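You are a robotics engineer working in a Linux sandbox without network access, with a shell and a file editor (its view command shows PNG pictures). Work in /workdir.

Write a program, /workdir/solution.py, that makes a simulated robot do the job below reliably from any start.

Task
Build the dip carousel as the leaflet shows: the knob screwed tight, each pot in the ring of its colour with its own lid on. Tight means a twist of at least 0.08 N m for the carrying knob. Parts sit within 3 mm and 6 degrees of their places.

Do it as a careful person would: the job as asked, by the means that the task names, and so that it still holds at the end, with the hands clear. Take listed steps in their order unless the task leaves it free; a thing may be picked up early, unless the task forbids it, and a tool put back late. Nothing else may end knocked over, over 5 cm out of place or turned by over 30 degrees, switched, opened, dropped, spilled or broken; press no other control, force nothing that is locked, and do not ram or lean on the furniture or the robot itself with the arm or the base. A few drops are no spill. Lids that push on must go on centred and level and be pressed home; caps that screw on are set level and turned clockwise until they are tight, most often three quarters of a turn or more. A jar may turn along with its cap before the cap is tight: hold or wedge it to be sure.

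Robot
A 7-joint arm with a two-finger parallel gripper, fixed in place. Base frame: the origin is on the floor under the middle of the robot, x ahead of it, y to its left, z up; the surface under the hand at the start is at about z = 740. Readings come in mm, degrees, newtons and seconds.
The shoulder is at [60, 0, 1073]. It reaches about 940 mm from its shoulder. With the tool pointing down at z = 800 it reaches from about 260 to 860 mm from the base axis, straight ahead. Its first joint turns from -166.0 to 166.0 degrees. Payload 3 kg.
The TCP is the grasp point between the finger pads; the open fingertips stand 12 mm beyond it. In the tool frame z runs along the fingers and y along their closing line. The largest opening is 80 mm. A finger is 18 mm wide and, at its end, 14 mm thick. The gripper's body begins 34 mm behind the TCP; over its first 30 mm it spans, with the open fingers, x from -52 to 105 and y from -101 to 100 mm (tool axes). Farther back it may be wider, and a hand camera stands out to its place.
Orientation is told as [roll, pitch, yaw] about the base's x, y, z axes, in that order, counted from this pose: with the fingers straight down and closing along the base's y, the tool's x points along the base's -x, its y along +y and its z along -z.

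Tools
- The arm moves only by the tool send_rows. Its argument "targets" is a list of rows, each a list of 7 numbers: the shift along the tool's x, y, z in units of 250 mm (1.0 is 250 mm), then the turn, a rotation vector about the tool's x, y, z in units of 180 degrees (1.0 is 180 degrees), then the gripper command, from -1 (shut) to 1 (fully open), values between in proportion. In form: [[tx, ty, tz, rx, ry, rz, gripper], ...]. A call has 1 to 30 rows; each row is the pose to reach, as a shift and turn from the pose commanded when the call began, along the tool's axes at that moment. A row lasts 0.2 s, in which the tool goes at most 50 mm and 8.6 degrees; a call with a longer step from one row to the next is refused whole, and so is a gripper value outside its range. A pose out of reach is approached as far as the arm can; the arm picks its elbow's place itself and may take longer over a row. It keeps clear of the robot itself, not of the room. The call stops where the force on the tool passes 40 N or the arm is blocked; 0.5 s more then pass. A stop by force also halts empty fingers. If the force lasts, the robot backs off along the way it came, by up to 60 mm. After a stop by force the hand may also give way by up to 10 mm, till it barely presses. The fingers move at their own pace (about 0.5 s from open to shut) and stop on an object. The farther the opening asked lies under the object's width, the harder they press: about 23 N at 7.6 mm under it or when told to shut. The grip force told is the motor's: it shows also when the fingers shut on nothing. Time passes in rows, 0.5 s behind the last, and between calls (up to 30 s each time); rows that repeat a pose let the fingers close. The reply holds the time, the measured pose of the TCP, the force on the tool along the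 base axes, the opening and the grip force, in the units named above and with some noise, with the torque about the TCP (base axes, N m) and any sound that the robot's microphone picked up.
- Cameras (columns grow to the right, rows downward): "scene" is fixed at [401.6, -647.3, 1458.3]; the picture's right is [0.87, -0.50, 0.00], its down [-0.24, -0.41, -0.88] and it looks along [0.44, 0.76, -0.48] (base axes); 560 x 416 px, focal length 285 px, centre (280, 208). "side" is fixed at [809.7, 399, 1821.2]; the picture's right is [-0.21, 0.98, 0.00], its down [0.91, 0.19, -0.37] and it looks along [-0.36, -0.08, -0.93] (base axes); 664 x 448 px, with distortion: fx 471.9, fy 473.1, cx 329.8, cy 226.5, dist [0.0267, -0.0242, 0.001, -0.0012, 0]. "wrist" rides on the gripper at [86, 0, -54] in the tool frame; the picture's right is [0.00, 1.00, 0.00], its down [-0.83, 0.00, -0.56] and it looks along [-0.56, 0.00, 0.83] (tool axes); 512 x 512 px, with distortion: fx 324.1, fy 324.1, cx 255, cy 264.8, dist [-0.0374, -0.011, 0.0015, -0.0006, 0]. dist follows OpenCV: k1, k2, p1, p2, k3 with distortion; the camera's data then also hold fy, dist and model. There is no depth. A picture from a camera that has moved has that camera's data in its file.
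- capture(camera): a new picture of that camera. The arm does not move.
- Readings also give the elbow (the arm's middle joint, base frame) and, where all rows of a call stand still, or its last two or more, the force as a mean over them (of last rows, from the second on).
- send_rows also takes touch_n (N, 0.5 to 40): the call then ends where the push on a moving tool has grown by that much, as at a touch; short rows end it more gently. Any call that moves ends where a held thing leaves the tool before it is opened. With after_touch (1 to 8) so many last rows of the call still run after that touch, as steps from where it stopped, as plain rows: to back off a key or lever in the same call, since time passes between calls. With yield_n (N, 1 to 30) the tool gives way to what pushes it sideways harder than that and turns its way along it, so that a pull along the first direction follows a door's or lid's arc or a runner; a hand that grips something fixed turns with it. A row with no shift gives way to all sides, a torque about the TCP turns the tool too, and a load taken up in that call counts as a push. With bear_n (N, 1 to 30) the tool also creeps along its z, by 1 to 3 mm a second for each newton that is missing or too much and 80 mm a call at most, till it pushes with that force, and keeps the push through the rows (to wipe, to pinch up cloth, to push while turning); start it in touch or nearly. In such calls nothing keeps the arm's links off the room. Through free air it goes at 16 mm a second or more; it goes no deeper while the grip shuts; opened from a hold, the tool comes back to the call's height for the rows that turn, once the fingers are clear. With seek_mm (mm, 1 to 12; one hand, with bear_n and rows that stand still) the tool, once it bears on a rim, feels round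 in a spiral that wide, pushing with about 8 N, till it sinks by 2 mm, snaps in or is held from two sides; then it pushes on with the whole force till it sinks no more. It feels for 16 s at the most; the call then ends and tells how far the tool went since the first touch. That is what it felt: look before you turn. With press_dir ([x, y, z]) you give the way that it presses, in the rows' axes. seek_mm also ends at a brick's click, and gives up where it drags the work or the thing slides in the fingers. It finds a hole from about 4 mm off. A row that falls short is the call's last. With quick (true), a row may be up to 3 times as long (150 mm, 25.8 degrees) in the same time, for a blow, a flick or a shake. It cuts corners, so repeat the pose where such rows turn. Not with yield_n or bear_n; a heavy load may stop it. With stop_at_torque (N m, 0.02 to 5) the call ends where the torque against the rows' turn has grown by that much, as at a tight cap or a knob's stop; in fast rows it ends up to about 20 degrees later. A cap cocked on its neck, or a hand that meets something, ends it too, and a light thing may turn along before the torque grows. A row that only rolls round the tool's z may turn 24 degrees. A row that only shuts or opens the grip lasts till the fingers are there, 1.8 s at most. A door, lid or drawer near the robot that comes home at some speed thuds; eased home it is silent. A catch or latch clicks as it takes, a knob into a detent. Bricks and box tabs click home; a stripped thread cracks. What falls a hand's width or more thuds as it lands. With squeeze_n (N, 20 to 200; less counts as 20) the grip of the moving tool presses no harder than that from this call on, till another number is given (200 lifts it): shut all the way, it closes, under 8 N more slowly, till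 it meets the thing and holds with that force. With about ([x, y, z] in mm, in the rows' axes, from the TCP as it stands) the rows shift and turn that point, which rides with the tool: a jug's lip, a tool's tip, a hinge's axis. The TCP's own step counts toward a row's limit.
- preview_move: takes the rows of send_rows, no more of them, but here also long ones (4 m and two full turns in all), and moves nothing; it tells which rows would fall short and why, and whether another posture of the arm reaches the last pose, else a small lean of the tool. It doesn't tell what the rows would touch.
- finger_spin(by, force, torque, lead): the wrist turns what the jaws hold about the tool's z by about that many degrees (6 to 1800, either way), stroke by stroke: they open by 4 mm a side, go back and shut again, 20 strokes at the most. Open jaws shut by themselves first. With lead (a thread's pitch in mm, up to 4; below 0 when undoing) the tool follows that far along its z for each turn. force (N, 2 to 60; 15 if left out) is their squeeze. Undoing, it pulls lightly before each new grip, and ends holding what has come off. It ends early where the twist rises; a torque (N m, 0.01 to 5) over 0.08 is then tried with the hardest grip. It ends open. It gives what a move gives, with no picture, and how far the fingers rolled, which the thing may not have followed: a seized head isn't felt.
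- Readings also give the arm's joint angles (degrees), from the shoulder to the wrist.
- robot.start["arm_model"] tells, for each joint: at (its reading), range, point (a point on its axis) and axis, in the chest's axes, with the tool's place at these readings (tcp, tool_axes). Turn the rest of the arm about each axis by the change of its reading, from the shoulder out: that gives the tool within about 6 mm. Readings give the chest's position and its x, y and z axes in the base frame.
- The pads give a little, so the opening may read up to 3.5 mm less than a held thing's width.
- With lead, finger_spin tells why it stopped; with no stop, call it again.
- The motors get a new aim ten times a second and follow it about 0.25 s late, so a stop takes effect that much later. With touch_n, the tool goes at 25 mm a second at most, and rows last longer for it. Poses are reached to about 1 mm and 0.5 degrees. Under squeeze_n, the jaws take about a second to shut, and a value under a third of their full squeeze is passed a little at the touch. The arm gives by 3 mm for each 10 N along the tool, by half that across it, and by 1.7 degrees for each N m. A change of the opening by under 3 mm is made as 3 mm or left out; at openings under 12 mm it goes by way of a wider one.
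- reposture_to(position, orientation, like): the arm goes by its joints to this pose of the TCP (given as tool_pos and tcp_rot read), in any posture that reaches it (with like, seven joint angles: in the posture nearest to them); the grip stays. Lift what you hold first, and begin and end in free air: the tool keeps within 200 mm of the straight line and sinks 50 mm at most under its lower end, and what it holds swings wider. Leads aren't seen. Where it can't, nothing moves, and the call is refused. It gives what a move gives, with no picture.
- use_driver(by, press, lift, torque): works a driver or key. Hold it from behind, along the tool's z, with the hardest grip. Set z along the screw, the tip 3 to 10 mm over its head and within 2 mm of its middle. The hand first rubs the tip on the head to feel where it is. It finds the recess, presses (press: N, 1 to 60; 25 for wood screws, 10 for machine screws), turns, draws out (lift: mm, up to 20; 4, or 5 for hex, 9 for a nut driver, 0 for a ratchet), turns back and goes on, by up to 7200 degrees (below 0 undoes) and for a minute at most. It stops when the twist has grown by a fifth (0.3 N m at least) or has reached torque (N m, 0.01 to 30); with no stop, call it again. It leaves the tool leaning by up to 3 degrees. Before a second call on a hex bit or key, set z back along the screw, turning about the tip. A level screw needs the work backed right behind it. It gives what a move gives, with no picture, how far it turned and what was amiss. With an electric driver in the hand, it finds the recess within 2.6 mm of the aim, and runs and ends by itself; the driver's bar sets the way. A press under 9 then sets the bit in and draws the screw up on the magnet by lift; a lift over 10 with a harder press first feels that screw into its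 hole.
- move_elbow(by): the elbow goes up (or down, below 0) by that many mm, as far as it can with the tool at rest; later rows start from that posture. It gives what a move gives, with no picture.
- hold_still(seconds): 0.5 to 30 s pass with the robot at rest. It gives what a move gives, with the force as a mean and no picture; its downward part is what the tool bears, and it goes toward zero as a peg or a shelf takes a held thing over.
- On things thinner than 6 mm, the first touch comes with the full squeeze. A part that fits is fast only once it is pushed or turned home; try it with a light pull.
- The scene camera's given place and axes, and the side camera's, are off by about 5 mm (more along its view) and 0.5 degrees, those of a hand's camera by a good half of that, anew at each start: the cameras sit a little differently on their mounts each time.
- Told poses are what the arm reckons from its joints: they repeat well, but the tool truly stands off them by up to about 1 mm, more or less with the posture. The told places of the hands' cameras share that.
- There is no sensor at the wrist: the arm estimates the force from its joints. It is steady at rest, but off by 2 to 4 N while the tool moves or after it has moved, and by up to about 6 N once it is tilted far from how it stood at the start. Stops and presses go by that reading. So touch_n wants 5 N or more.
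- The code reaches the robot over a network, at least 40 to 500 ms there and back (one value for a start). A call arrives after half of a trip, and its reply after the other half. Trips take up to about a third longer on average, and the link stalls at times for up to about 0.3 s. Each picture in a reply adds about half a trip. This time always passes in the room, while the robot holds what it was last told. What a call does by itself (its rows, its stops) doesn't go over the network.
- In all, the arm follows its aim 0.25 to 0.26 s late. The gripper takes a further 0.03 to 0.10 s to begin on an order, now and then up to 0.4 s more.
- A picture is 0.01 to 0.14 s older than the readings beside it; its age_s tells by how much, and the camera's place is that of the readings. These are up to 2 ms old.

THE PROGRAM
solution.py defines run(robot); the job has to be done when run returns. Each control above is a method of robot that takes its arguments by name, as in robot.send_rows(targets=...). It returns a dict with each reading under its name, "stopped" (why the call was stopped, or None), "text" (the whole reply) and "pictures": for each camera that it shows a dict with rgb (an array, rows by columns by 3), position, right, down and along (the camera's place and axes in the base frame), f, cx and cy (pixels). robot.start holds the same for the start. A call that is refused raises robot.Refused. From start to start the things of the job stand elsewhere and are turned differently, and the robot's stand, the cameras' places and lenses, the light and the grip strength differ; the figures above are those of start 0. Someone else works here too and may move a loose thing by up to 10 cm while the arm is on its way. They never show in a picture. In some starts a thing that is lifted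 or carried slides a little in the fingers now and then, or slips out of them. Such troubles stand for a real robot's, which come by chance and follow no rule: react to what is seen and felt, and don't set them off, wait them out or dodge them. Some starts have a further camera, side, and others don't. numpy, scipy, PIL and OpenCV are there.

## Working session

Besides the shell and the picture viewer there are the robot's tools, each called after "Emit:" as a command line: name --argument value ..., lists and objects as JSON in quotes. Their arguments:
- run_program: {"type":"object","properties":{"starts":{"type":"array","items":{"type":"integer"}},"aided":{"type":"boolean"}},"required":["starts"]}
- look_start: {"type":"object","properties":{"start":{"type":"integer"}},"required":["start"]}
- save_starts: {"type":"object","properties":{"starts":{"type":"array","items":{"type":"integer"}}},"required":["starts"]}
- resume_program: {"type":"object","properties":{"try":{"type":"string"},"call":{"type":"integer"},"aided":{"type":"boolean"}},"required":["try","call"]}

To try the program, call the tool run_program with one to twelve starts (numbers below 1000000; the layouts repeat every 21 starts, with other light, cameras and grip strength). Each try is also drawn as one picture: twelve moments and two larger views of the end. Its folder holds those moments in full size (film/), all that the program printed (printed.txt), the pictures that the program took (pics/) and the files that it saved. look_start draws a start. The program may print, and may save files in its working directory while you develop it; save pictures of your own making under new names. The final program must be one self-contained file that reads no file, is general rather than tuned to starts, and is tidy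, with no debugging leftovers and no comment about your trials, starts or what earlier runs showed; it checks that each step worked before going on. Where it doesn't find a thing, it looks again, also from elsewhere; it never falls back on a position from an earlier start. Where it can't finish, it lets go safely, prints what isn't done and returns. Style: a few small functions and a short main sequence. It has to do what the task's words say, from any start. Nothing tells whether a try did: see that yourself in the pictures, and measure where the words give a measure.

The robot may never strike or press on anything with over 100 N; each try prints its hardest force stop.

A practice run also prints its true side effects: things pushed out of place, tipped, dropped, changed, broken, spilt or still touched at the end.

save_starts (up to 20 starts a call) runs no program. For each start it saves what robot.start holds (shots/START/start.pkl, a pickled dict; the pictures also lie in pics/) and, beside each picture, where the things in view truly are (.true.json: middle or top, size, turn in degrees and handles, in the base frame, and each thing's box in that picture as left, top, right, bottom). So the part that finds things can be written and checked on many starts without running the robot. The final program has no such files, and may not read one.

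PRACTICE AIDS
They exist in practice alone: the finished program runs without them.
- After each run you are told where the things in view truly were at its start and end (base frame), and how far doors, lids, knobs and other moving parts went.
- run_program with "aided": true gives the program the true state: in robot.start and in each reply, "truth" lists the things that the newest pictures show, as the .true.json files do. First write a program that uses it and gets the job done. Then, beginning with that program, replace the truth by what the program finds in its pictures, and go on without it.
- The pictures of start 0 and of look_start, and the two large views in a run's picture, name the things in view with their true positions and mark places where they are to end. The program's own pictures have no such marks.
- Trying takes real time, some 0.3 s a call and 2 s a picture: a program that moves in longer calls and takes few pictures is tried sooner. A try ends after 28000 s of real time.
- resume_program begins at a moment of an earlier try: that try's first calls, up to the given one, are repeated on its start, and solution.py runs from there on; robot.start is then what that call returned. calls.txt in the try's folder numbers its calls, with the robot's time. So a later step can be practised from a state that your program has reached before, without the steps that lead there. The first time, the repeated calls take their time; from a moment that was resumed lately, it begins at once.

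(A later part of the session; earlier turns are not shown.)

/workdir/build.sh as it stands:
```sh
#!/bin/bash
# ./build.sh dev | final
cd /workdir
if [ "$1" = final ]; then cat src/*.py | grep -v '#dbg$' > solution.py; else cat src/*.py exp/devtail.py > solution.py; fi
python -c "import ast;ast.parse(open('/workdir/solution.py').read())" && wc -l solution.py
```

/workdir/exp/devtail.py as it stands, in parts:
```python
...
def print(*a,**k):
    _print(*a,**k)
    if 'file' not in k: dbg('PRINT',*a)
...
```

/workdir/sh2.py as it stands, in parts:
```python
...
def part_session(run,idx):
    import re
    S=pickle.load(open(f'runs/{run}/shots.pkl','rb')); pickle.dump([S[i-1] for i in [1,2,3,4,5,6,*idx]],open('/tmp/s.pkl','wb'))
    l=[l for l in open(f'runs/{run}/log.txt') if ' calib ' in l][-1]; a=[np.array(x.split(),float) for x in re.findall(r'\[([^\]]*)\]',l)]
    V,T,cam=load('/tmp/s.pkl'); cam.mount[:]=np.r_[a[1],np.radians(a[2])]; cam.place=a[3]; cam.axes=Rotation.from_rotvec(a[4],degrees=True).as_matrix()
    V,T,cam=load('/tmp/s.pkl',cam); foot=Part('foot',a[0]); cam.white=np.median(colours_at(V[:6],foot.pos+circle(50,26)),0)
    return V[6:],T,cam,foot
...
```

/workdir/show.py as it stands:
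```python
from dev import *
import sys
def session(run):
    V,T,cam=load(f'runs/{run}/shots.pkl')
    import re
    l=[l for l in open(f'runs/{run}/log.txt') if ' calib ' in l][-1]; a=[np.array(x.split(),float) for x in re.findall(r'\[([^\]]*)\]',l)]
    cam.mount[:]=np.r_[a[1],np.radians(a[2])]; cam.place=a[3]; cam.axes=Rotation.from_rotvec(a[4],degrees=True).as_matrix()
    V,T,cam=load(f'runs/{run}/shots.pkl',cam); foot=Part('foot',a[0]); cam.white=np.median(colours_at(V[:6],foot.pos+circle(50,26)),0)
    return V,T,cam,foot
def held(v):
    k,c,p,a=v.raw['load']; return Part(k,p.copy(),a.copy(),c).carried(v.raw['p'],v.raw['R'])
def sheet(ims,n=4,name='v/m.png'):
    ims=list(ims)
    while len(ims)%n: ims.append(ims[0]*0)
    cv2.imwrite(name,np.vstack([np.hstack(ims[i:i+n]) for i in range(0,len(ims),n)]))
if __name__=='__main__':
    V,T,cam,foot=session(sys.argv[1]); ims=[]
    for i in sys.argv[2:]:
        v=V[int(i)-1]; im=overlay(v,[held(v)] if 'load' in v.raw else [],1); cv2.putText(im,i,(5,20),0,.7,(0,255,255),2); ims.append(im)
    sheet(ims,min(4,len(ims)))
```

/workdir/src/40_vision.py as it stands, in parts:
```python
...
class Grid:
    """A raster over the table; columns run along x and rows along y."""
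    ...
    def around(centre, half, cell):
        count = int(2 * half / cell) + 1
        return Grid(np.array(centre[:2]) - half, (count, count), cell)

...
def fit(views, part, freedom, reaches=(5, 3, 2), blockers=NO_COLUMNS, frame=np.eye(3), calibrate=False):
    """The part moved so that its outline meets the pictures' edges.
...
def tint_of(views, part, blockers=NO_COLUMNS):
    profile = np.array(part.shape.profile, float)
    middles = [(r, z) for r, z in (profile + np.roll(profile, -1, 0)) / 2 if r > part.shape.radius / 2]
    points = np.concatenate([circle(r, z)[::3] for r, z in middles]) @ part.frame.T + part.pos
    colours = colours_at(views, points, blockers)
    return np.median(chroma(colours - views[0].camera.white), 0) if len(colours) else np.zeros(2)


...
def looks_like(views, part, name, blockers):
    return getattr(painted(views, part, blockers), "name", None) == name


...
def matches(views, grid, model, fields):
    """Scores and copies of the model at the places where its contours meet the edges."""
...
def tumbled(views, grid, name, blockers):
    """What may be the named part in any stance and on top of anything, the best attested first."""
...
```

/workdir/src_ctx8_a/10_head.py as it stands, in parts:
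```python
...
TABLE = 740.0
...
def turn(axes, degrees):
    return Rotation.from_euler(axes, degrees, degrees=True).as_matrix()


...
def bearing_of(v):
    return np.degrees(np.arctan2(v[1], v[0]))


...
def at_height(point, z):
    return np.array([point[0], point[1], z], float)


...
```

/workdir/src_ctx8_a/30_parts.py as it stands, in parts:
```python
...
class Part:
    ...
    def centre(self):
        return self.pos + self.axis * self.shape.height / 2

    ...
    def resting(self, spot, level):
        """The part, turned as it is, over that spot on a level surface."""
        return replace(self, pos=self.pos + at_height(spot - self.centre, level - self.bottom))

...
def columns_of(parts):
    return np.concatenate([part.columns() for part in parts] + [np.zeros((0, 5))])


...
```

```bash
cd /workdir && grep -n "" runs/036_start283/log.txt | cut -c1-230 | tail -n 110 | head -n 70
```

```text
124:#409 p130 t1169    found green pot [647.61 161.42 763.24] lean 90.19 sup 0.53 ev 154.85 False T[649, 160, 764] y124 t90
125:#409 p130 t1169    found green pot [647.61 161.42 763.24] lean 90.17 sup 0.53 ev 154.72 False T[649, 160, 764] y124 t90
126:#409 p130 t1169 costs green pot inf False
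127:#409 p130 t1169 pick green lid yaw-az 35.01 tilt 0 r 537.74
128:#412 p131 t1196 confirm green lid 0.60 [0.34 0.54 0.00] [-0.20 0.59 -0.30]
129:#415 p131 t1202 grip 13.70 [0.30 0.01 0.50] q [3.50 31.40 9.90 127.40 -13.80 22.10 -25.10] [21.52 -34.97]
130:#417 p131 t1207 DROP green lid [-155.43 28.50 104.20]
131:#417 p131 t1207 PRINT test drop green lid
132:#417 p131 t1207    state [493.50 319.30 858.00] 20.90 [11.70 20.10 23.80 129.50 -14.40 32.90 -32.90] T[649, 160, 764] y124 t90
133:#419 p131 t1210 costs green pot inf False
134:#419 p131 t1210 PRINT the green pot can't be reached
135:#419 p131 t1210    state [492.60 318.90 918.40] 27.70 [9.60 12.10 26.80 129.50 -8.60 39.70 -36.80] T[649, 160, 764] y124 t90
136:#425 p133 t1231 rings 171.23 [0.68 0.68 0.75 0.78 0.78]
137:#425 p133 t1231 inspect green pot 0.26 [-0.32 1.12 0.76] 1.66 T[649, 160, 764] y124 t90
138:#430 p134 t1244 unwind [12.90 -34.30 55.40 137.70 28.00 71.10 -23.50] [173.50 403.40 1100.00]
139:#431 p134 t1246 unwound [72.60 -18.10 1.60 133.80 0.40 64.30 -45.40] [181.90 433.60 1099.60]
140:#465 p151 t1302 survey yellow lid:0.71*329 purple pot:0.57*256 purple lid:0.63*225 blue lid:0.66*219 red lid:0.65*204 blue pot:0.59*191 green lid:0.52*126 missing {'green pot'}
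141:#474 p155 t1335    found green pot [648.24 161.59 763.12] lean 87.55 sup 0.54 ev 166.17 False T[649, 160, 764] y124 t90
142:#474 p155 t1335    found green pot [648.23 161.59 763.12] lean 87.57 sup 0.54 ev 165.97 False T[649, 160, 764] y124 t90
143:#474 p155 t1335    found green pot [648.23 161.60 763.12] lean 87.57 sup 0.54 ev 165.93 False T[649, 160, 764] y124 t90
144:#474 p155 t1335    found green pot [648.23 161.59 763.12] lean 87.57 sup 0.54 ev 165.84 False T[649, 160, 764] y124 t90
145:#474 p155 t1335 costs green pot inf False
146:#474 p155 t1335 PRINT the green pot can't be reached
147:#474 p155 t1335    state [711.60 173.10 939.90] 79.90 [-2.30 31.30 20.10 96.20 -12.70 55.00 -167.80] T[649, 160, 764] y124 t90
148:#479 p157 t1367 rings 171.08 [0.69 0.67 0.75 0.77 0.78]
149:#479 p157 t1367 inspect green pot 0.26 [-0.62 1.24 0.26] 2.11 T[649, 160, 764] y124 t90
150:#492 p162 t1392 unwind [14.10 27.00 -49.80 92.00 19.00 80.60 -12.40] [488.90 -215.30 1100.50]
151:#493 p162 t1395 unwound [-25.60 -18.10 -1.10 133.70 -0.20 64.40 -44.80] [462.20 -202.00 1100.20]
152:#519 p175 t1438 survey yellow lid:0.75*346 purple lid:0.63*282 red lid:0.70*251 blue pot:0.61*249 purple pot:0.55*204 blue lid:0.68*204 green lid:0.50*122 missing {'green pot'}
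153:#521 p175 t1450 unwind [23.30 3.80 45.80 114.10 -2.10 88.20 1.90] [234.10 435.90 1099.60]
154:#522 p175 t1452 unwound [66.70 -18.20 1.30 133.80 0.70 64.20 -45.60] [226.80 417.90 1100.40]
155:#531 p179 t1479    found green pot [648.36 161.32 763.04] lean 87.54 sup 0.53 ev 163.03 False T[649, 160, 764] y124 t90
156:#531 p179 t1479    found green pot [648.36 161.31 763.04] lean 87.54 sup 0.53 ev 162.97 False T[649, 160, 764] y124 t90
157:#531 p179 t1479    found green pot [648.36 161.32 763.04] lean 87.54 sup 0.53 ev 162.90 False T[649, 160, 764] y124 t90
158:#531 p179 t1479    found green pot [648.36 161.32 763.06] lean 87.54 sup 0.53 ev 162.72 False T[649, 160, 764] y124 t90
159:#531 p179 t1479 costs green pot inf False
160:#531 p179 t1479 PRINT the green pot can't be reached
161:#531 p179 t1479    state [745.50 179.10 990.90] 79.90 [2.90 33.80 15.30 83.20 -9.40 64.70 -170.70] T[649, 160, 764] y124 t90
162:#536 p181 t1510 rings 171.05 [0.68 0.66 0.74 0.77 0.78]
163:#536 p181 t1510 inspect green pot 0.25 [-0.33 0.96 0.74] 1.89 T[649, 160, 764] y124 t90
164:#547 p185 t1531 unwind [31.20 -26.60 -45.30 138.40 -19.30 67.50 16.10] [460.10 -128.00 1100.10]
165:#548 p185 t1534 unwound [-17.70 -18.00 -0.10 133.60 0.10 64.60 -45.20] [489.10 -137.40 1100.30]
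166:#576 p199 t1579 survey yellow lid:0.70*363 blue pot:0.65*265 purple pot:0.56*263 purple lid:0.62*235 blue lid:0.67*226 red lid:0.68*202 green lid:0.55*135 missing {'green pot'}
167:#578 p199 t1589 unwind [29.70 3.90 47.60 114.10 -2.40 88.10 2.20] [171.70 456.40 1100.10]
168:#579 p199 t1592 unwound [74.60 -18.10 1.50 133.70 0.70 64.40 -45.70] [166.80 437.10 1100.20]
169:#588 p203 t1619    found green pot [648.22 161.55 763.69] lean 88.17 sup 0.55 ev 170.70 False T[649, 160, 764] y124 t90
170:#588 p203 t1619    found green pot [648.22 161.55 763.69] lean 88.18 sup 0.55 ev 170.67 False T[649, 160, 764] y124 t90
171:#588 p203 t1619    found green pot [648.22 161.54 763.68] lean 88.20 sup 0.55 ev 170.39 False T[649, 160, 764] y124 t90
172:#588 p203 t1619    found green pot [648.22 161.55 763.69] lean 88.17 sup 0.54 ev 169.95 False T[649, 160, 764] y124 t90
173:#588 p203 t1619 costs green pot inf False
174:#588 p203 t1619 PRINT the green pot can't be reached
175:#588 p203 t1619    state [778.20 184.80 1040.90] 79.90 [7.80 38.80 10.10 66.90 -6.70 74.70 -172.80] T[649, 160, 764] y124 t90
176:#593 p205 t1648 rings 171.08 [0.70 0.66 0.75 0.77 0.78]
177:#593 p205 t1648 inspect green pot 0.25 [-0.48 0.65 0.50] 1.45 T[649, 160, 764] y124 t90
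178:#604 p209 t1669 unwind [40.10 -27.10 -46.00 138.40 -19.80 67.60 16.50] [474.30 -70.70 1100.50]
179:#605 p209 t1672 unwound [-9.10 -18.00 -0.60 133.70 0.00 64.40 -45.10] [503.70 -76.20 1099.60]
180:#633 p223 t1717 survey yellow lid:0.66*281 purple pot:0.58*264 purple lid:0.64*232 blue lid:0.67*228 red lid:0.65*201 blue pot:0.56*165 green lid:0.49*107 missing {'green pot'}
181:#635 p223 t1726 unwind [36.90 4.20 48.50 113.90 -2.50 88.40 2.40] [106.30 467.60 1100.20]
182:#636 p223 t1728 unwound [82.00 -18.00 2.20 133.60 0.50 64.50 -45.40] [104.80 448.20 1100.00]
183:#645 p227 t1756    found green pot [648.05 161.57 763.42] lean 88.79 sup 0.55 ev 170.97 False T[649, 160, 764] y124 t90
184:#645 p227 t1756    found green pot [648.07 161.58 763.41] lean 88.72 sup 0.55 ev 170.94 False T[649, 160, 764] y124 t90
185:#645 p227 t1756    found green pot [648.05 161.57 763.43] lean 88.78 sup 0.55 ev 170.93 False T[649, 160, 764] y124 t90
186:#645 p227 t1756    found green pot [648.05 161.56 763.43] lean 88.81 sup 0.55 ev 170.53 False T[649, 160, 764] y124 t90
187:#645 p227 t1756 costs green pot inf False
188:#645 p227 t1756 PRINT the green pot can't be reached
189:#645 p227 t1756    state [801.50 188.40 1088.50] 79.90 [10.40 48.80 8.50 42.40 -6.10 89.10 -174.40] T[649, 160, 764] y124 t90
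190:#650 p229 t1783 rings 171.00 [0.65 0.67 0.73 0.74 0.79]
191:#650 p229 t1783 inspect green pot 0.25 [-0.26 1.28 0.36] 2.43 T[649, 160, 764] y124 t90
192:#661 p233 t1803 unwind [31.90 -31.30 -52.40 137.80 -24.80 69.80 20.80] [438.30 -182.20 1100.00]
193:#662 p233 t1806 unwound [-24.40 -18.10 -1.20 133.80 -0.40 64.30 -44.60] [465.50 -195.10 1100.10]
```

```bash
cd /workdir && ls runs/036_start283 runs/036_start283/film runs/036_start279 && cat sh2.py && grep -n "" runs/036_start283/log.txt | cut -c1-200 | sed -n '1,4p;98,122p'
```

```text
runs/036_start279:
calls.txt
film
film.png
log.txt
pics
printed.txt
shots.pkl
solution.py

runs/036_start283:
calls.txt
film
film.png
log.txt
pics
printed.txt
shots.pkl
solution.py

runs/036_start283/film:
00_0s.png
01_57s.png
02_97s.png
03_189s.png
04_311s.png
05_498s.png
06_690s.png
07_1009s.png
08_1259s.png
09_1558s.png
10_1827s.png
11_2191s.png
from show import *
def part_session(run,idx):
    import re
    S=pickle.load(open(f'runs/{run}/shots.pkl','rb')); pickle.dump([S[i-1] for i in [1,2,3,4,5,6,*idx]],open('/tmp/s.pkl','wb'))
    l=[l for l in open(f'runs/{run}/log.txt') if ' calib ' in l][-1]; a=[np.array(x.split(),float) for x in re.findall(r'\[([^\]]*)\]',l)]
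    V,T,cam=load('/tmp/s.pkl'); cam.mount[:]=np.r_[a[1],np.radians(a[2])]; cam.place=a[3]; cam.axes=Rotation.from_rotvec(a[4],degrees=True).as_matrix()
    V,T,cam=load('/tmp/s.pkl',cam); foot=Part('foot',a[0]); cam.white=np.median(colours_at(V[:6],foot.pos+circle(50,26)),0)
    return V[6:],T,cam,foot
if __name__=='__main__':
    ims=[]
    for spec in sys.argv[1:]:
        run,idx=spec.split(':'); idx=list(map(int,idx.split(',')))
        for i,v in zip(idx,part_session(run,idx)[0]):
            im=overlay(v,[]); cv2.putText(im,f'{run} {i}',(5,20),0,.7,(0,255,255),2); ims.append(im)
    sheet(ims,4)
1:#11 p5 t24 calib [648.84 290.62 740.00] [-1.06 4.05 -0.16] [0.04 0.06 -0.58] [87.29 -0.20 -54.05] [-26.78 -26.77 87.17] [0.71 0.49 0.68 0.71]
2:#14 p5 t31 unwind [-8.50 34.60 46.50 82.10 -25.20 74.20 -161.50] [491.10 211.20 1100.10]
3:#15 p5 t36 unwound [25.60 -18.20 0.50 133.90 0.30 64.20 -45.10] [463.80 198.20 1099.70]
4:#54 p24 t103 calib [648.85 290.61 740.00] [0.15 3.41 -0.04] [-0.10 -0.25 -0.13] [87.29 -0.20 -54.05] [-26.78 -26.77 87.17] [0.69 0.50 0.68 0.71]
98:#317 p98 t956 grip 47.20 [0.38 0.49 -0.20] q [-10.60 64.80 7.40 63.00 6.50 42.50 -52.20] [43.23 -56.39]
99:#321 p99 t965    load red pot still 0.28 moved 0.61 [-1.61 0.05 4.08] 0.32 TRUE [-1.32 -0.02 3.57] 0
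100:#323 p99 t970 down red pot [0 0] yaw-az -40.22 tilt -14.68 above end -0.82 [-0.20 -1.20 6.40] q [49.00 28.60 -17.70 124.20 -6.60 17.60 50.10] [21.15 62.23] T[580, 302, 811] y-36 t0
101:#330 p101 t987 rings 170.70 [0.74 0.74 0.72 0.77 0.76]
102:#330 p101 t987 inspect red pot 0.62 [-0.30 -0.03 0.20] 0.59 T[580, 302, 812] y-36 t0
103:#330 p101 t987 costs yellow pot 12.00 False
104:#330 p101 t987 pick yellow pot yaw-az 45.97 tilt -15 r 632.32
105:#332 p102 t998 confirm yellow pot 0.63 [-0.38 -0.25 0.00] [-0.64 0.24 0.00]
106:#335 p102 t1004 grip 47.20 [0.14 -0.04 -0.40] q [1.50 38.20 2.70 113.30 26.90 20.20 -71.10] [20.89 -71.83]
107:#338 p103 t1009    load yellow pot still 0.63 moved 0.66 [-2.10 0.02 1.07] 0.28 TRUE [-0.80 -1.12 -0.10] 0
108:#340 p103 t1014 down yellow pot [0 0] yaw-az 47.69 tilt -14.90 above end 0.30 [-1.00 -1.50 2.30] q [14.50 28.30 7.40 122.00 21.80 21.30 -69.00] [23.51 -71.51] T[618, 228, 812] y-36 t0
109:#347 p105 t1030 rings 171.14 [0.68 0.66 0.74 0.77 0.78]
110:#347 p105 t1030 inspect yellow pot 0.68 [-0.15 0.51 0.54] 0.35 T[618, 229, 812] y-36 t0
111:#347 p105 t1030 costs green pot 11.11 False
112:#347 p105 t1030 pick green pot yaw-az 56.15 tilt 5 r 505.77
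113:#350 p106 t1042 confirm green pot 0.66 [-0.23 -0.02 0.00] [-0.36 0.83 0.00]
114:#353 p106 t1049 grip 47.50 [-0.34 0.07 0.40] q [13.70 27.50 -17.30 132.70 9.40 24.40 -60.50] [24.26 -46.96]
115:#356 p106 t1054 STOP send_rows stopped in row 4: the held thing left the tool; the commanded pose is now the measured one [664.80 111.20 841.50] 0.00
116:#356 p106 t1054 DROP green pot [16.14 -179.37 83.10]
117:#356 p106 t1054 PRINT test drop green pot
118:#356 p106 t1054    state [664.80 111.20 841.50] 0.00 [29.20 33.70 -20.00 108.20 15.20 45.90 -12.00] T[666, 135, 764] y-56 t90
119:#363 p108 t1071 rings 171.14 [0.69 0.67 0.75 0.76 0.79]
120:#363 p108 t1071 inspect green pot 0.24 [-0.67 1.23 0.40] 2.34 T[649, 160, 764] y124 t90
121:#400 p126 t1136 survey yellow lid:0.70*368 green lid:0.63*277 purple pot:0.57*269 blue pot:0.65*266 purple lid:0.63*245 blue lid:0.65*209 red lid:0.68*199 missing {'green pot'}
122:#409 p130 t1169    found green pot [647.60 161.42 763.23] lean 90.20 sup 0.53 ev 155.10 False T[649, 160, 764] y124 t90
```

```bash
cd /workdir && python sh2.py 036_start283:127,128,129,130 && echo ok
```

```text
ok
```

View /workdir/v/m.png

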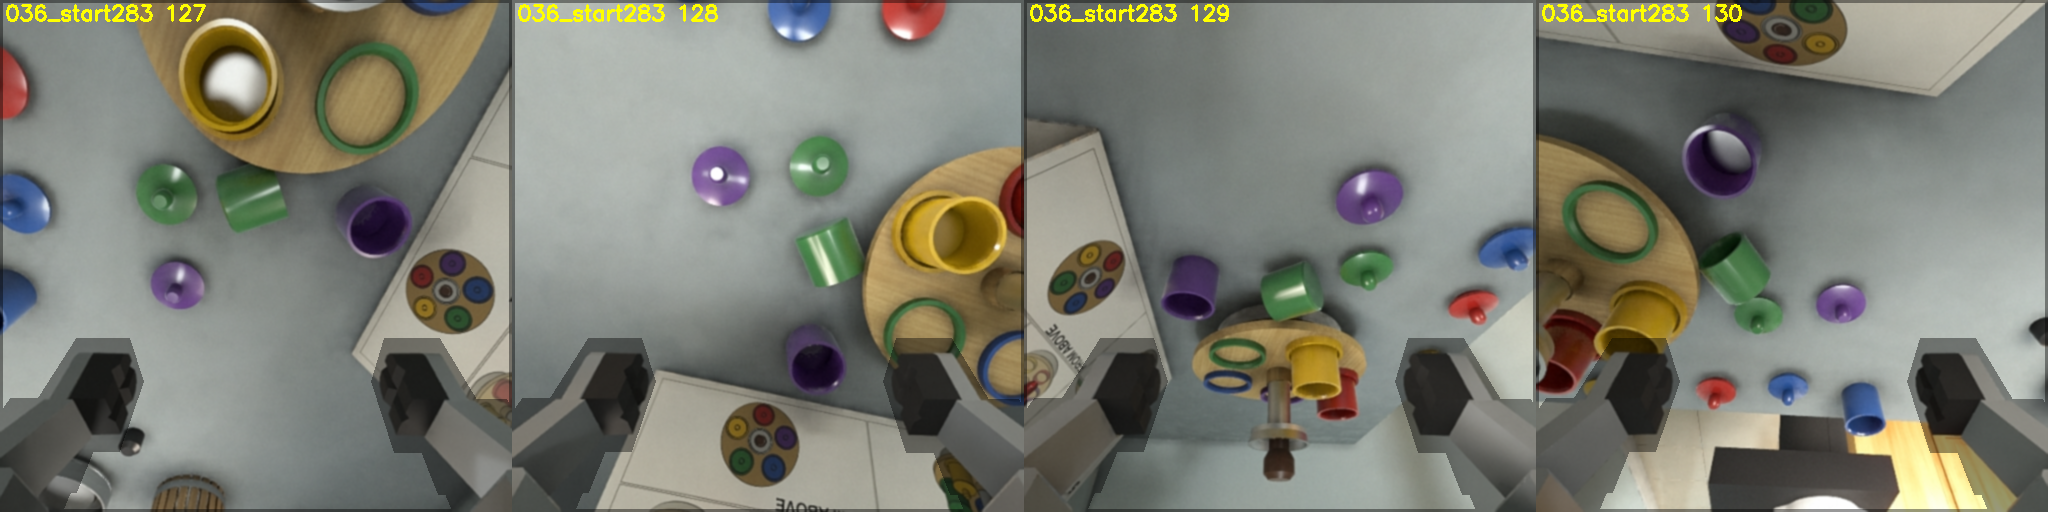

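```bash
cd /workdir && grep -n "" runs/036_start279/log.txt | cut -c1-200 | sed -n '18,62p' | grep -v unw
```

```text
18:#83 p30 t186 down turntable [0 0] yaw-az 37.86 tilt -5.10 above end -0.10 [0.40 1.30 -2.30] q [60.40 35.70 -9.20 104.30 14.50 37.10 -48.50] [41.64 -41.74] T[466, 523, 832] y-48 t0
19:#91 p32 t204 inspect turntable 0.62 [0.06 0.02 0.45] 0.52 T[466, 523, 793] y-48 t0
20:#91 p32 t204 costs spacer 1.66 False
21:#91 p32 t204 pick spacer yaw-az 46.95 tilt 0 r 502.48
22:#93 p33 t209 confirm spacer 0.50 [-0.30 -0.20 0.00] [-0.59 -0.28 0.00]
23:#96 p33 t214 grip 25.50 [0.19 0.48 0.20] q [63.90 25.20 -0.70 135.30 0.50 19.50 -47.20] [19.39 -46.93]
24:#98 p33 t217 SOUND heard: thud
25:#98 p33 t217 DROP spacer [-71.85 -22.83 99.00]
26:#98 p33 t217 PRINT test drop spacer
27:#98 p33 t217    state [394.90 500.70 856.20] 32.60 [59.50 26.80 -3.40 115.70 3.10 37.80 -49.80] T[366, 473, 753] y-82 t90
28:#105 p35 t231 rings -138.22 [0.79 0.79 0.74 0.75 0.76]
29:#105 p35 t231 inspect spacer 0.19 [0.32 -0.92 -2.35] 1.86 T[366, 473, 752] y-82 t90
32:#145 p53 t292 survey dish:0.69*598 yellow lid:0.75*419 yellow pot:0.68*389 green pot:0.61*328 blue lid:0.68*282 purple lid:0.63*270 blue pot:0.58*256 green lid:0.64*252 red lid:0.63*247 purple pot:
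35:#157 p57 t331 PRINT the spacer was not found
36:#157 p57 t331    state [435.70 551.20 940.70] 79.50 [46.70 28.70 10.40 98.50 -6.20 53.40 -171.90] T[366, 473, 752] y-82 t90
37:#162 p59 t354 rings -138.22 [0.79 0.79 0.75 0.75 0.77]
38:#162 p59 t354 inspect spacer 0.19 [0.09 -0.75 -2.49] 1.49 T[366, 473, 752] y-82 t90
41:#202 p77 t416 survey dish:0.67*452 yellow lid:0.77*359 yellow pot:0.68*330 blue pot:0.60*310 red pot:0.65*278 blue lid:0.64*275 purple pot:0.60*260 green pot:0.58*253 purple lid:0.62*240 green lid:
44:#214 p81 t458 PRINT the spacer was not found
45:#214 p81 t458    state [456.70 576.90 989.70] 79.50 [39.10 32.80 20.60 86.10 -12.10 63.60 -169.00] T[366, 473, 752] y-82 t90
46:#219 p83 t479 rings -138.21 [0.79 0.78 0.75 0.76 0.77]
47:#219 p83 t479 inspect spacer 0.19 [0.43 -0.55 -2.10] 1.91 T[366, 473, 752] y-82 t90
50:#259 p101 t539 survey dish:0.68*500 yellow lid:0.77*400 yellow pot:0.66*369 green pot:0.60*302 green lid:0.64*290 red pot:0.65*272 purple lid:0.64*257 blue lid:0.66*253 purple pot:0.59*252 blue pot
53:#271 p105 t580 PRINT the spacer was not found
54:#271 p105 t580    state [477.10 603.50 1040.20] 79.50 [43.20 37.50 17.80 70.20 -11.20 73.70 -170.50] T[366, 473, 752] y-82 t90
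55:#276 p107 t600 rings -138.25 [0.79 0.78 0.75 0.75 0.77]
56:#276 p107 t600 inspect spacer 0.19 [0.41 -0.57 -2.27] 1.88 T[366, 473, 752] y-82 t90
59:#316 p125 t662 survey dish:0.68*580 yellow lid:0.76*436 yellow pot:0.68*383 green pot:0.60*323 blue lid:0.66*264 blue pot:0.57*245 purple lid:0.61*241 green lid:0.62*231 red lid:0.61*229 purple pot
62:#328 p129 t705 PRINT the spacer was not found
```

```bash
cd /workdir && python sh2.py 036_start279:54,55,56,57,78,79,80,81 && echo ok; sed -n '1,4p' runs/036_start279/log.txt | cut -c1-150; grep -n "found spacer\|did not close\|pick spacer\|grip\|confirm" runs/036_start279/log.txt | cut -c1-200 | tail -n 12
```

```text
ok
#11 p5 t20 calib [466.69 523.20 740.00] [0.60 -2.80 0.69] [-0.03 -0.10 -0.10] [85.10 0.40 -54.00] [-26.85 -26.78 87.08] [0.68 0.57 0.67 0.69]
#51 p24 t80 calib [466.71 523.19 740.00] [1.07 -3.07 0.51] [-0.10 -0.21 0.06] [85.10 0.40 -54.00] [-26.85 -26.78 87.08] [0.67 0.58 0.66 0.68]
#51 p24 t80 survey yellow pot:0.69*615 turntable:0.76*571 dish:0.66*509 yellow lid:0.71*506 bearing:0.74*496 green pot:0.59*437 spacer:0.72*422 green 
#51 p24 t80 costs bearing 7.67 False
16:#78 p29 t158 grip 29.20 [-0.98 0.02 -0.28] q [81.20 71.90 -5.40 49.80 7.70 53.50 -14.70] [53.59 -12.30]
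21:#91 p32 t204 pick spacer yaw-az 46.95 tilt 0 r 502.48
22:#93 p33 t209 confirm spacer 0.50 [-0.30 -0.20 0.00] [-0.59 -0.28 0.00]
23:#96 p33 t214 grip 25.50 [0.19 0.48 0.20] q [63.90 25.20 -0.70 135.30 0.50 19.50 -47.20] [19.39 -46.93]
134:#787 p321 t1726    found spacer [496.75 644.15 835.69] lean 91.22 sup 0.48 ev 32.10 False T[366, 473, 752] y-82 t90
135:#787 p321 t1726    found spacer [496.78 644.22 835.67] lean 89.06 sup 0.48 ev 31.93 False T[366, 473, 752] y-82 t90
136:#787 p321 t1726    found spacer [496.80 644.22 835.65] lean 90.93 sup 0.48 ev 31.69 False T[366, 473, 752] y-82 t90
138:#787 p321 t1726 pick spacer yaw-az -12.58 tilt -20 r 778.32
139:#790 p322 t1753 confirm spacer 0.37 [17.07 -17.30 0.00] [147.85 153.91 83.67]
140:#793 p322 t1759 grip 0.00 [-0.35 -0.21 -0.08] q [54.80 48.90 -0.60 86.20 -7.70 25.40 17.40] [25.50 17.42]
141:#793 p322 t1759 PRINT the jaws did not close on the spacer
165:#1010 p418 t2202    found spacer [613.92 495.63 742.87] lean 90.42 sup 0.40 ev 38.33 False T[366, 473, 752] y-82 t90
```

View /workdir/v/m.png

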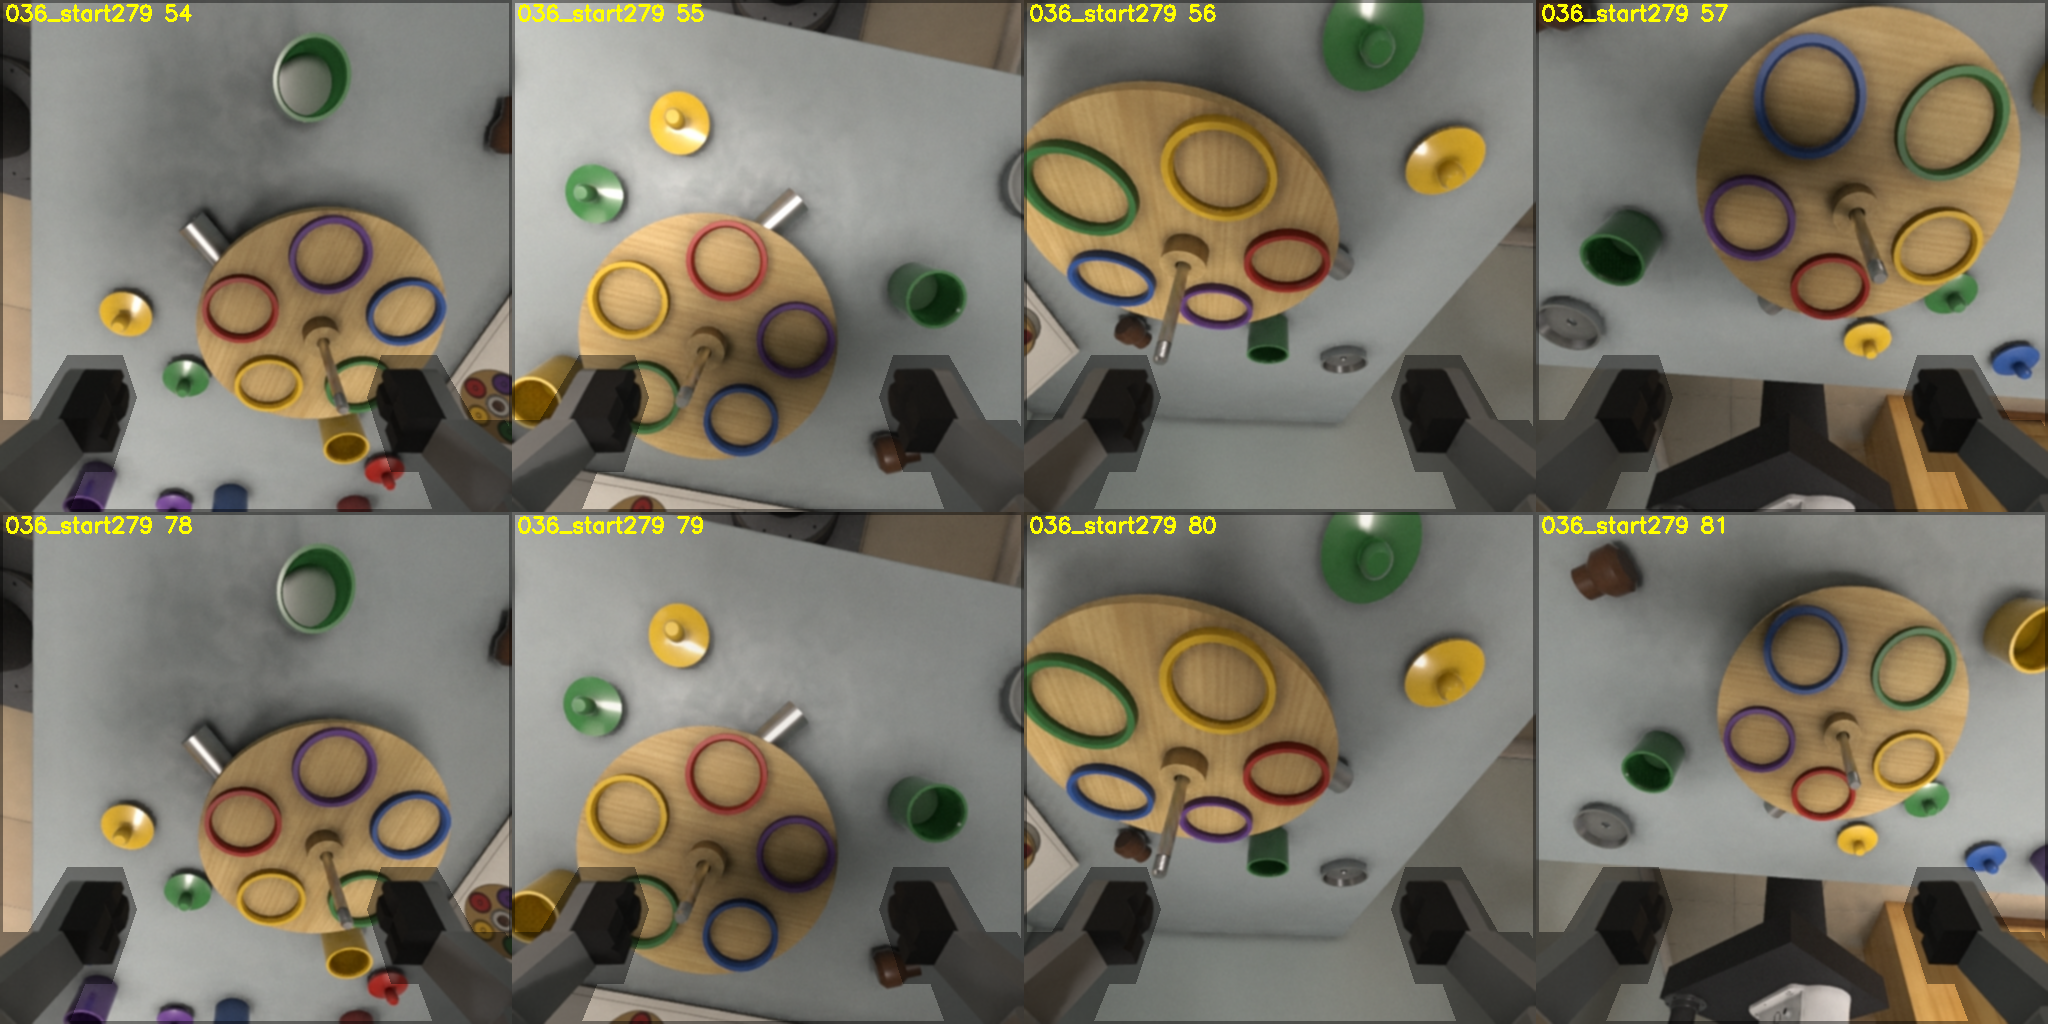

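```bash
cd /workdir && cat show.py | head -40 && cat > t67.py <<'E'
from sh2 import *
V,T,cam,foot=part_session('036_start279',[54,55,56,57])
tt=Part('turntable',at_height(foot.pos,TABLE+40)); be=Part('bearing',at_height(foot.pos,TABLE+26))
bl=columns_of([foot,tt,be])
place=np.array([394.9,500.7,770.])
grid=Grid.around(place,143,2.0)
fields={}
for level in TABLE+np.arange(0,26,12):
    models=[Part('spacer',np.zeros(3),turn('yz',[90,a])).resting(np.zeros(3),level) for a in range(0,360,20)]
    sc=sorted([p for m in models for p in matches(V,grid,m,fields)],key=lambda p:-p[0])
    for k,(s,p) in enumerate(sc):
        if k<8 or np.linalg.norm((p.centre-[366,473,0])[:2])<15 and k<200: print(level,k,round(s,2),p.centre.round(),round(bearing_of(p.axis)),looks_like(V,p,'spacer',bl))
for a in (0,8,16,188):
  g=Part('spacer',np.zeros(3),turn('yz',[90,a])).resting(np.array([366,473,0.]),TABLE)
  f=fit(V,g,(5,5,6,15,15,15),(7,5,4,3,2,2),bl); print(a,f.centre.round(1),f.lean,bearing_of(f.axis),f.support,f.evidence,f.merit,tint_of(V,f,bl))
S=tumbled(V,grid,'spacer',bl)
for p in S[:6]: print(p.centre.round(1),p.lean,p.support,p.evidence)
E
./build.sh dev; python t67.py
```

```text
from dev import *
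import sys
def session(run):
    V,T,cam=load(f'runs/{run}/shots.pkl')
    import re
    l=[l for l in open(f'runs/{run}/log.txt') if ' calib ' in l][-1]; a=[np.array(x.split(),float) for x in re.findall(r'\[([^\]]*)\]',l)]
    cam.mount[:]=np.r_[a[1],np.radians(a[2])]; cam.place=a[3]; cam.axes=Rotation.from_rotvec(a[4],degrees=True).as_matrix()
    V,T,cam=load(f'runs/{run}/shots.pkl',cam); foot=Part('foot',a[0]); cam.white=np.median(colours_at(V[:6],foot.pos+circle(50,26)),0)
    return V,T,cam,foot
def held(v):
    k,c,p,a=v.raw['load']; return Part(k,p.copy(),a.copy(),c).carried(v.raw['p'],v.raw['R'])
def sheet(ims,n=4,name='v/m.png'):
    ims=list(ims)
    while len(ims)%n: ims.append(ims[0]*0)
    cv2.imwrite(name,np.vstack([np.hstack(ims[i:i+n]) for i in range(0,len(ims),n)]))
if __name__=='__main__':
    V,T,cam,foot=session(sys.argv[1]); ims=[]
    for i in sys.argv[2:]:
        v=V[int(i)-1]; im=overlay(v,[held(v)] if 'load' in v.raw else [],1); cv2.putText(im,i,(5,20),0,.7,(0,255,255),2); ims.append(im)
    sheet(ims,min(4,len(ims)))
1808 solution.py
740.0 0 0.33 [494. 364. 753.] -100 True
740.0 1 0.33 [494. 364. 753.] 80 True
740.0 2 0.3 [382. 360. 753.] -80 False
740.0 3 0.3 [382. 360. 753.] 100 False
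740.0 4 0.29 [396. 378. 753.] -20 True
740.0 5 0.29 [396. 378. 753.] 160 True
740.0 6 0.28 [400. 374. 753.] -40 True
740.0 7 0.28 [400. 374. 753.] 140 True
740.0 103 0.18 [356. 466. 753.] -20 True
740.0 106 0.18 [356. 466. 753.] 160 True
740.0 111 0.18 [358. 476. 753.] 180 True
740.0 116 0.18 [358. 476. 753.] 0 True
740.0 117 0.18 [358. 474. 753.] 20 True
740.0 118 0.18 [358. 474. 753.] -160 True
752.0 0 0.26 [390. 370. 765.] -80 False
752.0 1 0.26 [390. 370. 765.] 100 False
752.0 2 0.25 [394. 360. 765.] 80 False
752.0 3 0.25 [390. 378. 765.] -80 False
752.0 4 0.25 [390. 378. 765.] 100 False
752.0 5 0.25 [394. 360. 765.] -100 False
752.0 6 0.24 [430. 574. 765.] -60 True
752.0 7 0.24 [430. 574. 765.] 120 True
752.0 128 0.17 [364. 478. 765.] 180 True
752.0 131 0.17 [364. 478. 765.] 0 True
752.0 183 0.15 [364. 464. 765.] 180 True
752.0 184 0.15 [364. 464. 765.] 0 True
764.0 0 0.35 [476. 644. 777.] 0 True
764.0 1 0.35 [476. 644. 777.] 180 True
764.0 2 0.29 [456. 582. 777.] -60 True
764.0 3 0.29 [456. 582. 777.] 120 True
764.0 4 0.28 [288. 606. 777.] -140 True
764.0 5 0.28 [288. 606. 777.] 40 True
764.0 6 0.28 [444. 514. 777.] 140 True
764.0 7 0.28 [444. 514. 777.] -40 True
0 [366.5 473.1 754.7] 84.11521379933187 8.934261843561265 0.6167658994933801 66.0793098184342 40.75546495806831 [-0.05095673 -0.02179523]
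8 [366.5 473.2 754.7] 84.09572448609104 9.129910008108395 0.6172971491283219 66.56213815878814 41.08861812530541 [-0.05068827 -0.02163274]
16 [365.7 472.7 752.7] 88.85524684043021 8.278115335921825 0.5765729763311909 60.67796811831532 34.985276675706174 [-0.05526161 -0.0221547 ]
188 [366.5 473.2 754.7] 95.90427555246976 -170.87009001889402 0.6172971478335099 66.5621379490286 41.088617909635985 [-0.05068827 -0.02163274]
[515.3 570.2 873.6] 19.91346962943989 0.30475154210906064 15.760246737449688
```

```bash
cd /workdir; grep -l tumbled t*.py; for f in $(grep -l tumbled t*.py | tail -n 4); do echo "== $f"; head -c 1500 $f; done
```

```text
t33.py
t37.py
t45.py
t67.py
== t33.py
from sh2 import *
def case(run,idx,name,true,seated,first=range(7,24)):
    W,T,cam,foot=part_session(run,[*first,*idx]); V=W[-len(idx):]; F=W[:-len(idx)]
    known=[foot]+[Part(k,at_height(foot.pos,TABLE+SEAT_HEIGHTS[k])) for k in seated]
    B=columns_of(known)
    t=time.time(); seen=tumbled(V,Grid.around(np.array(true)+[20,20,0],130+part_named(name).shape.radius,2.0),name,B); print('t',time.time()-t)
    for p in seen[:4]: print(' seen',p.centre.round(1),round(p.lean),round(p.support,2),round(p.merit),'first',round(rated(F,p).support,2),round(rated(F,p).merit))
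    best=[]
    for lean in (77,90):
      for a in range(0,360,20):
        g=replace(part_named(name),frame=turn('yz',[lean,a])).resting(np.array(true),TABLE)
        best.append(fit(V,g,(5,5,3,10,10,15),(7,5,3,2),B))
    p=clearest(best); print(' true fit',p.centre.round(1),round(p.lean),round(bearing_of(p.axis)),round(p.support,2),round(p.merit),'tint',tint_of(V,p,B),painted(V,p,B) is not None,[round(rated([v],p,B).support,2) for v in V])
    return [overlay(v,[p],1,B) for v in V]
if __name__=='__main__':
    ims=case('024_start84',[101,102,103],'spacer',[504,377,752],['bearing','turntable'])
    ims+=case('024_start83',[157,158,159],'knob',[617,415,755],['bearing','turntable','spacer','dish'])
    sheet(ims,3)
== t37.py
from sh2 import *
for idx in ([73,74,75],[97,98,99]):
    V,T,cam,foot=part_session('024_start79',idx); B=columns_of([foot])
    t=time.time(); seen=tumbled(V,Grid.around(np.array([716,431,0]),234,2.0),'turntable',B); print(time.time()-t)
    for p in seen[:3]: print(p.centre.round(1),round(p.lean),round(bearing_of(p.axis)),round(p.support,2),round(p.merit))
    print(T['turntable'])
== t45.py
from sh2 import *
run='025_start84'
W,T,cam,foot=part_session(run,[359,360,361,362,363,364,366,367])
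known=[foot]+[Part(k,at_height(foot.pos,TABLE+SEAT_HEIGHTS[k])) for k in STACK]; B=columns_of(known)
t=time.time(); seen=tumbled(W[:4],Grid.around(np.array([702,-50,764.]),154,2.0),'purple pot',B); print(time.time()-t)
for p in seen[:3]: print(p.centre.round(1),p.axis.round(2),p.support,p.evidence)
p=seen[0]; q=p.turned(np.pi*p.frame[:,0],p.centre)
print([inverted(W[4:5],refind(W[4:5],x,25,(5,5,0,0,0,15),B),B) for x in (p,q)])
u=Part('pot',np.array([438,561,740.]),colour='purple'); print(inverted(W[5:6],refind(W[5:6],u,25,(5,5,0,0,0,15),B),B))
u=Part('pot',np.array([670,279,789.5]),colour='purple'); B=columns_of(known[3:]); print(inverted(W[6:],fit(W[6:],u,(2,2,3,5,5,0),blockers=B),B))
== t67.py
from sh2 import *
V,T,cam,foot=part_session('036_start279',[54,55,56,57])
tt=Part('turntable',at_height(foot.pos,TABLE+40)); be=Part('bearing',at_height(foot.pos,TABLE+26))
bl=columns_of([foot,tt,be])
place=np.array([394.9,500.7,770.])
grid=Grid.around(place,143,2.0)
fields={}
for level in TABLE+np.arange(0,26,12):
    models=[Part('spacer',np.zeros(3),turn('yz',[90,a])).resting(np.zeros(3),level) for a in range(0,360,20)]
    sc=sorted([p for m in models for p in matches(V,grid,m,fields)],key=lambda p:-p[0])
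    for k,(s,p) in enumerate(sc):
        if k<8 or np.linalg.norm((p.centre-[366,473,0])[:2])<15 and k<200: print(level,k,round(s,2),p.centre.round(),round(bearing_of(p.axis)),looks_like(V,p,'spacer',bl))
for a in (0,8,16,188):
  g=Part('spacer',np.zeros(3),turn('yz',[90,a])).resting(np.array([366,473,0.]),TABLE)
  f=fit(V,g,(5,5,6,15,15,15),(7,5,4,3,2,2),bl); print(a,f.centre.round(1),f.lean,bearing_of(f.axis),f.support,f.evidence,f.merit,tint_of(V,f,bl))
S=tumbled(V,grid,'spacer',bl)
for p in S[:6]: print(p.centre.round(1),p.lean,p.support,p.evidence)
```

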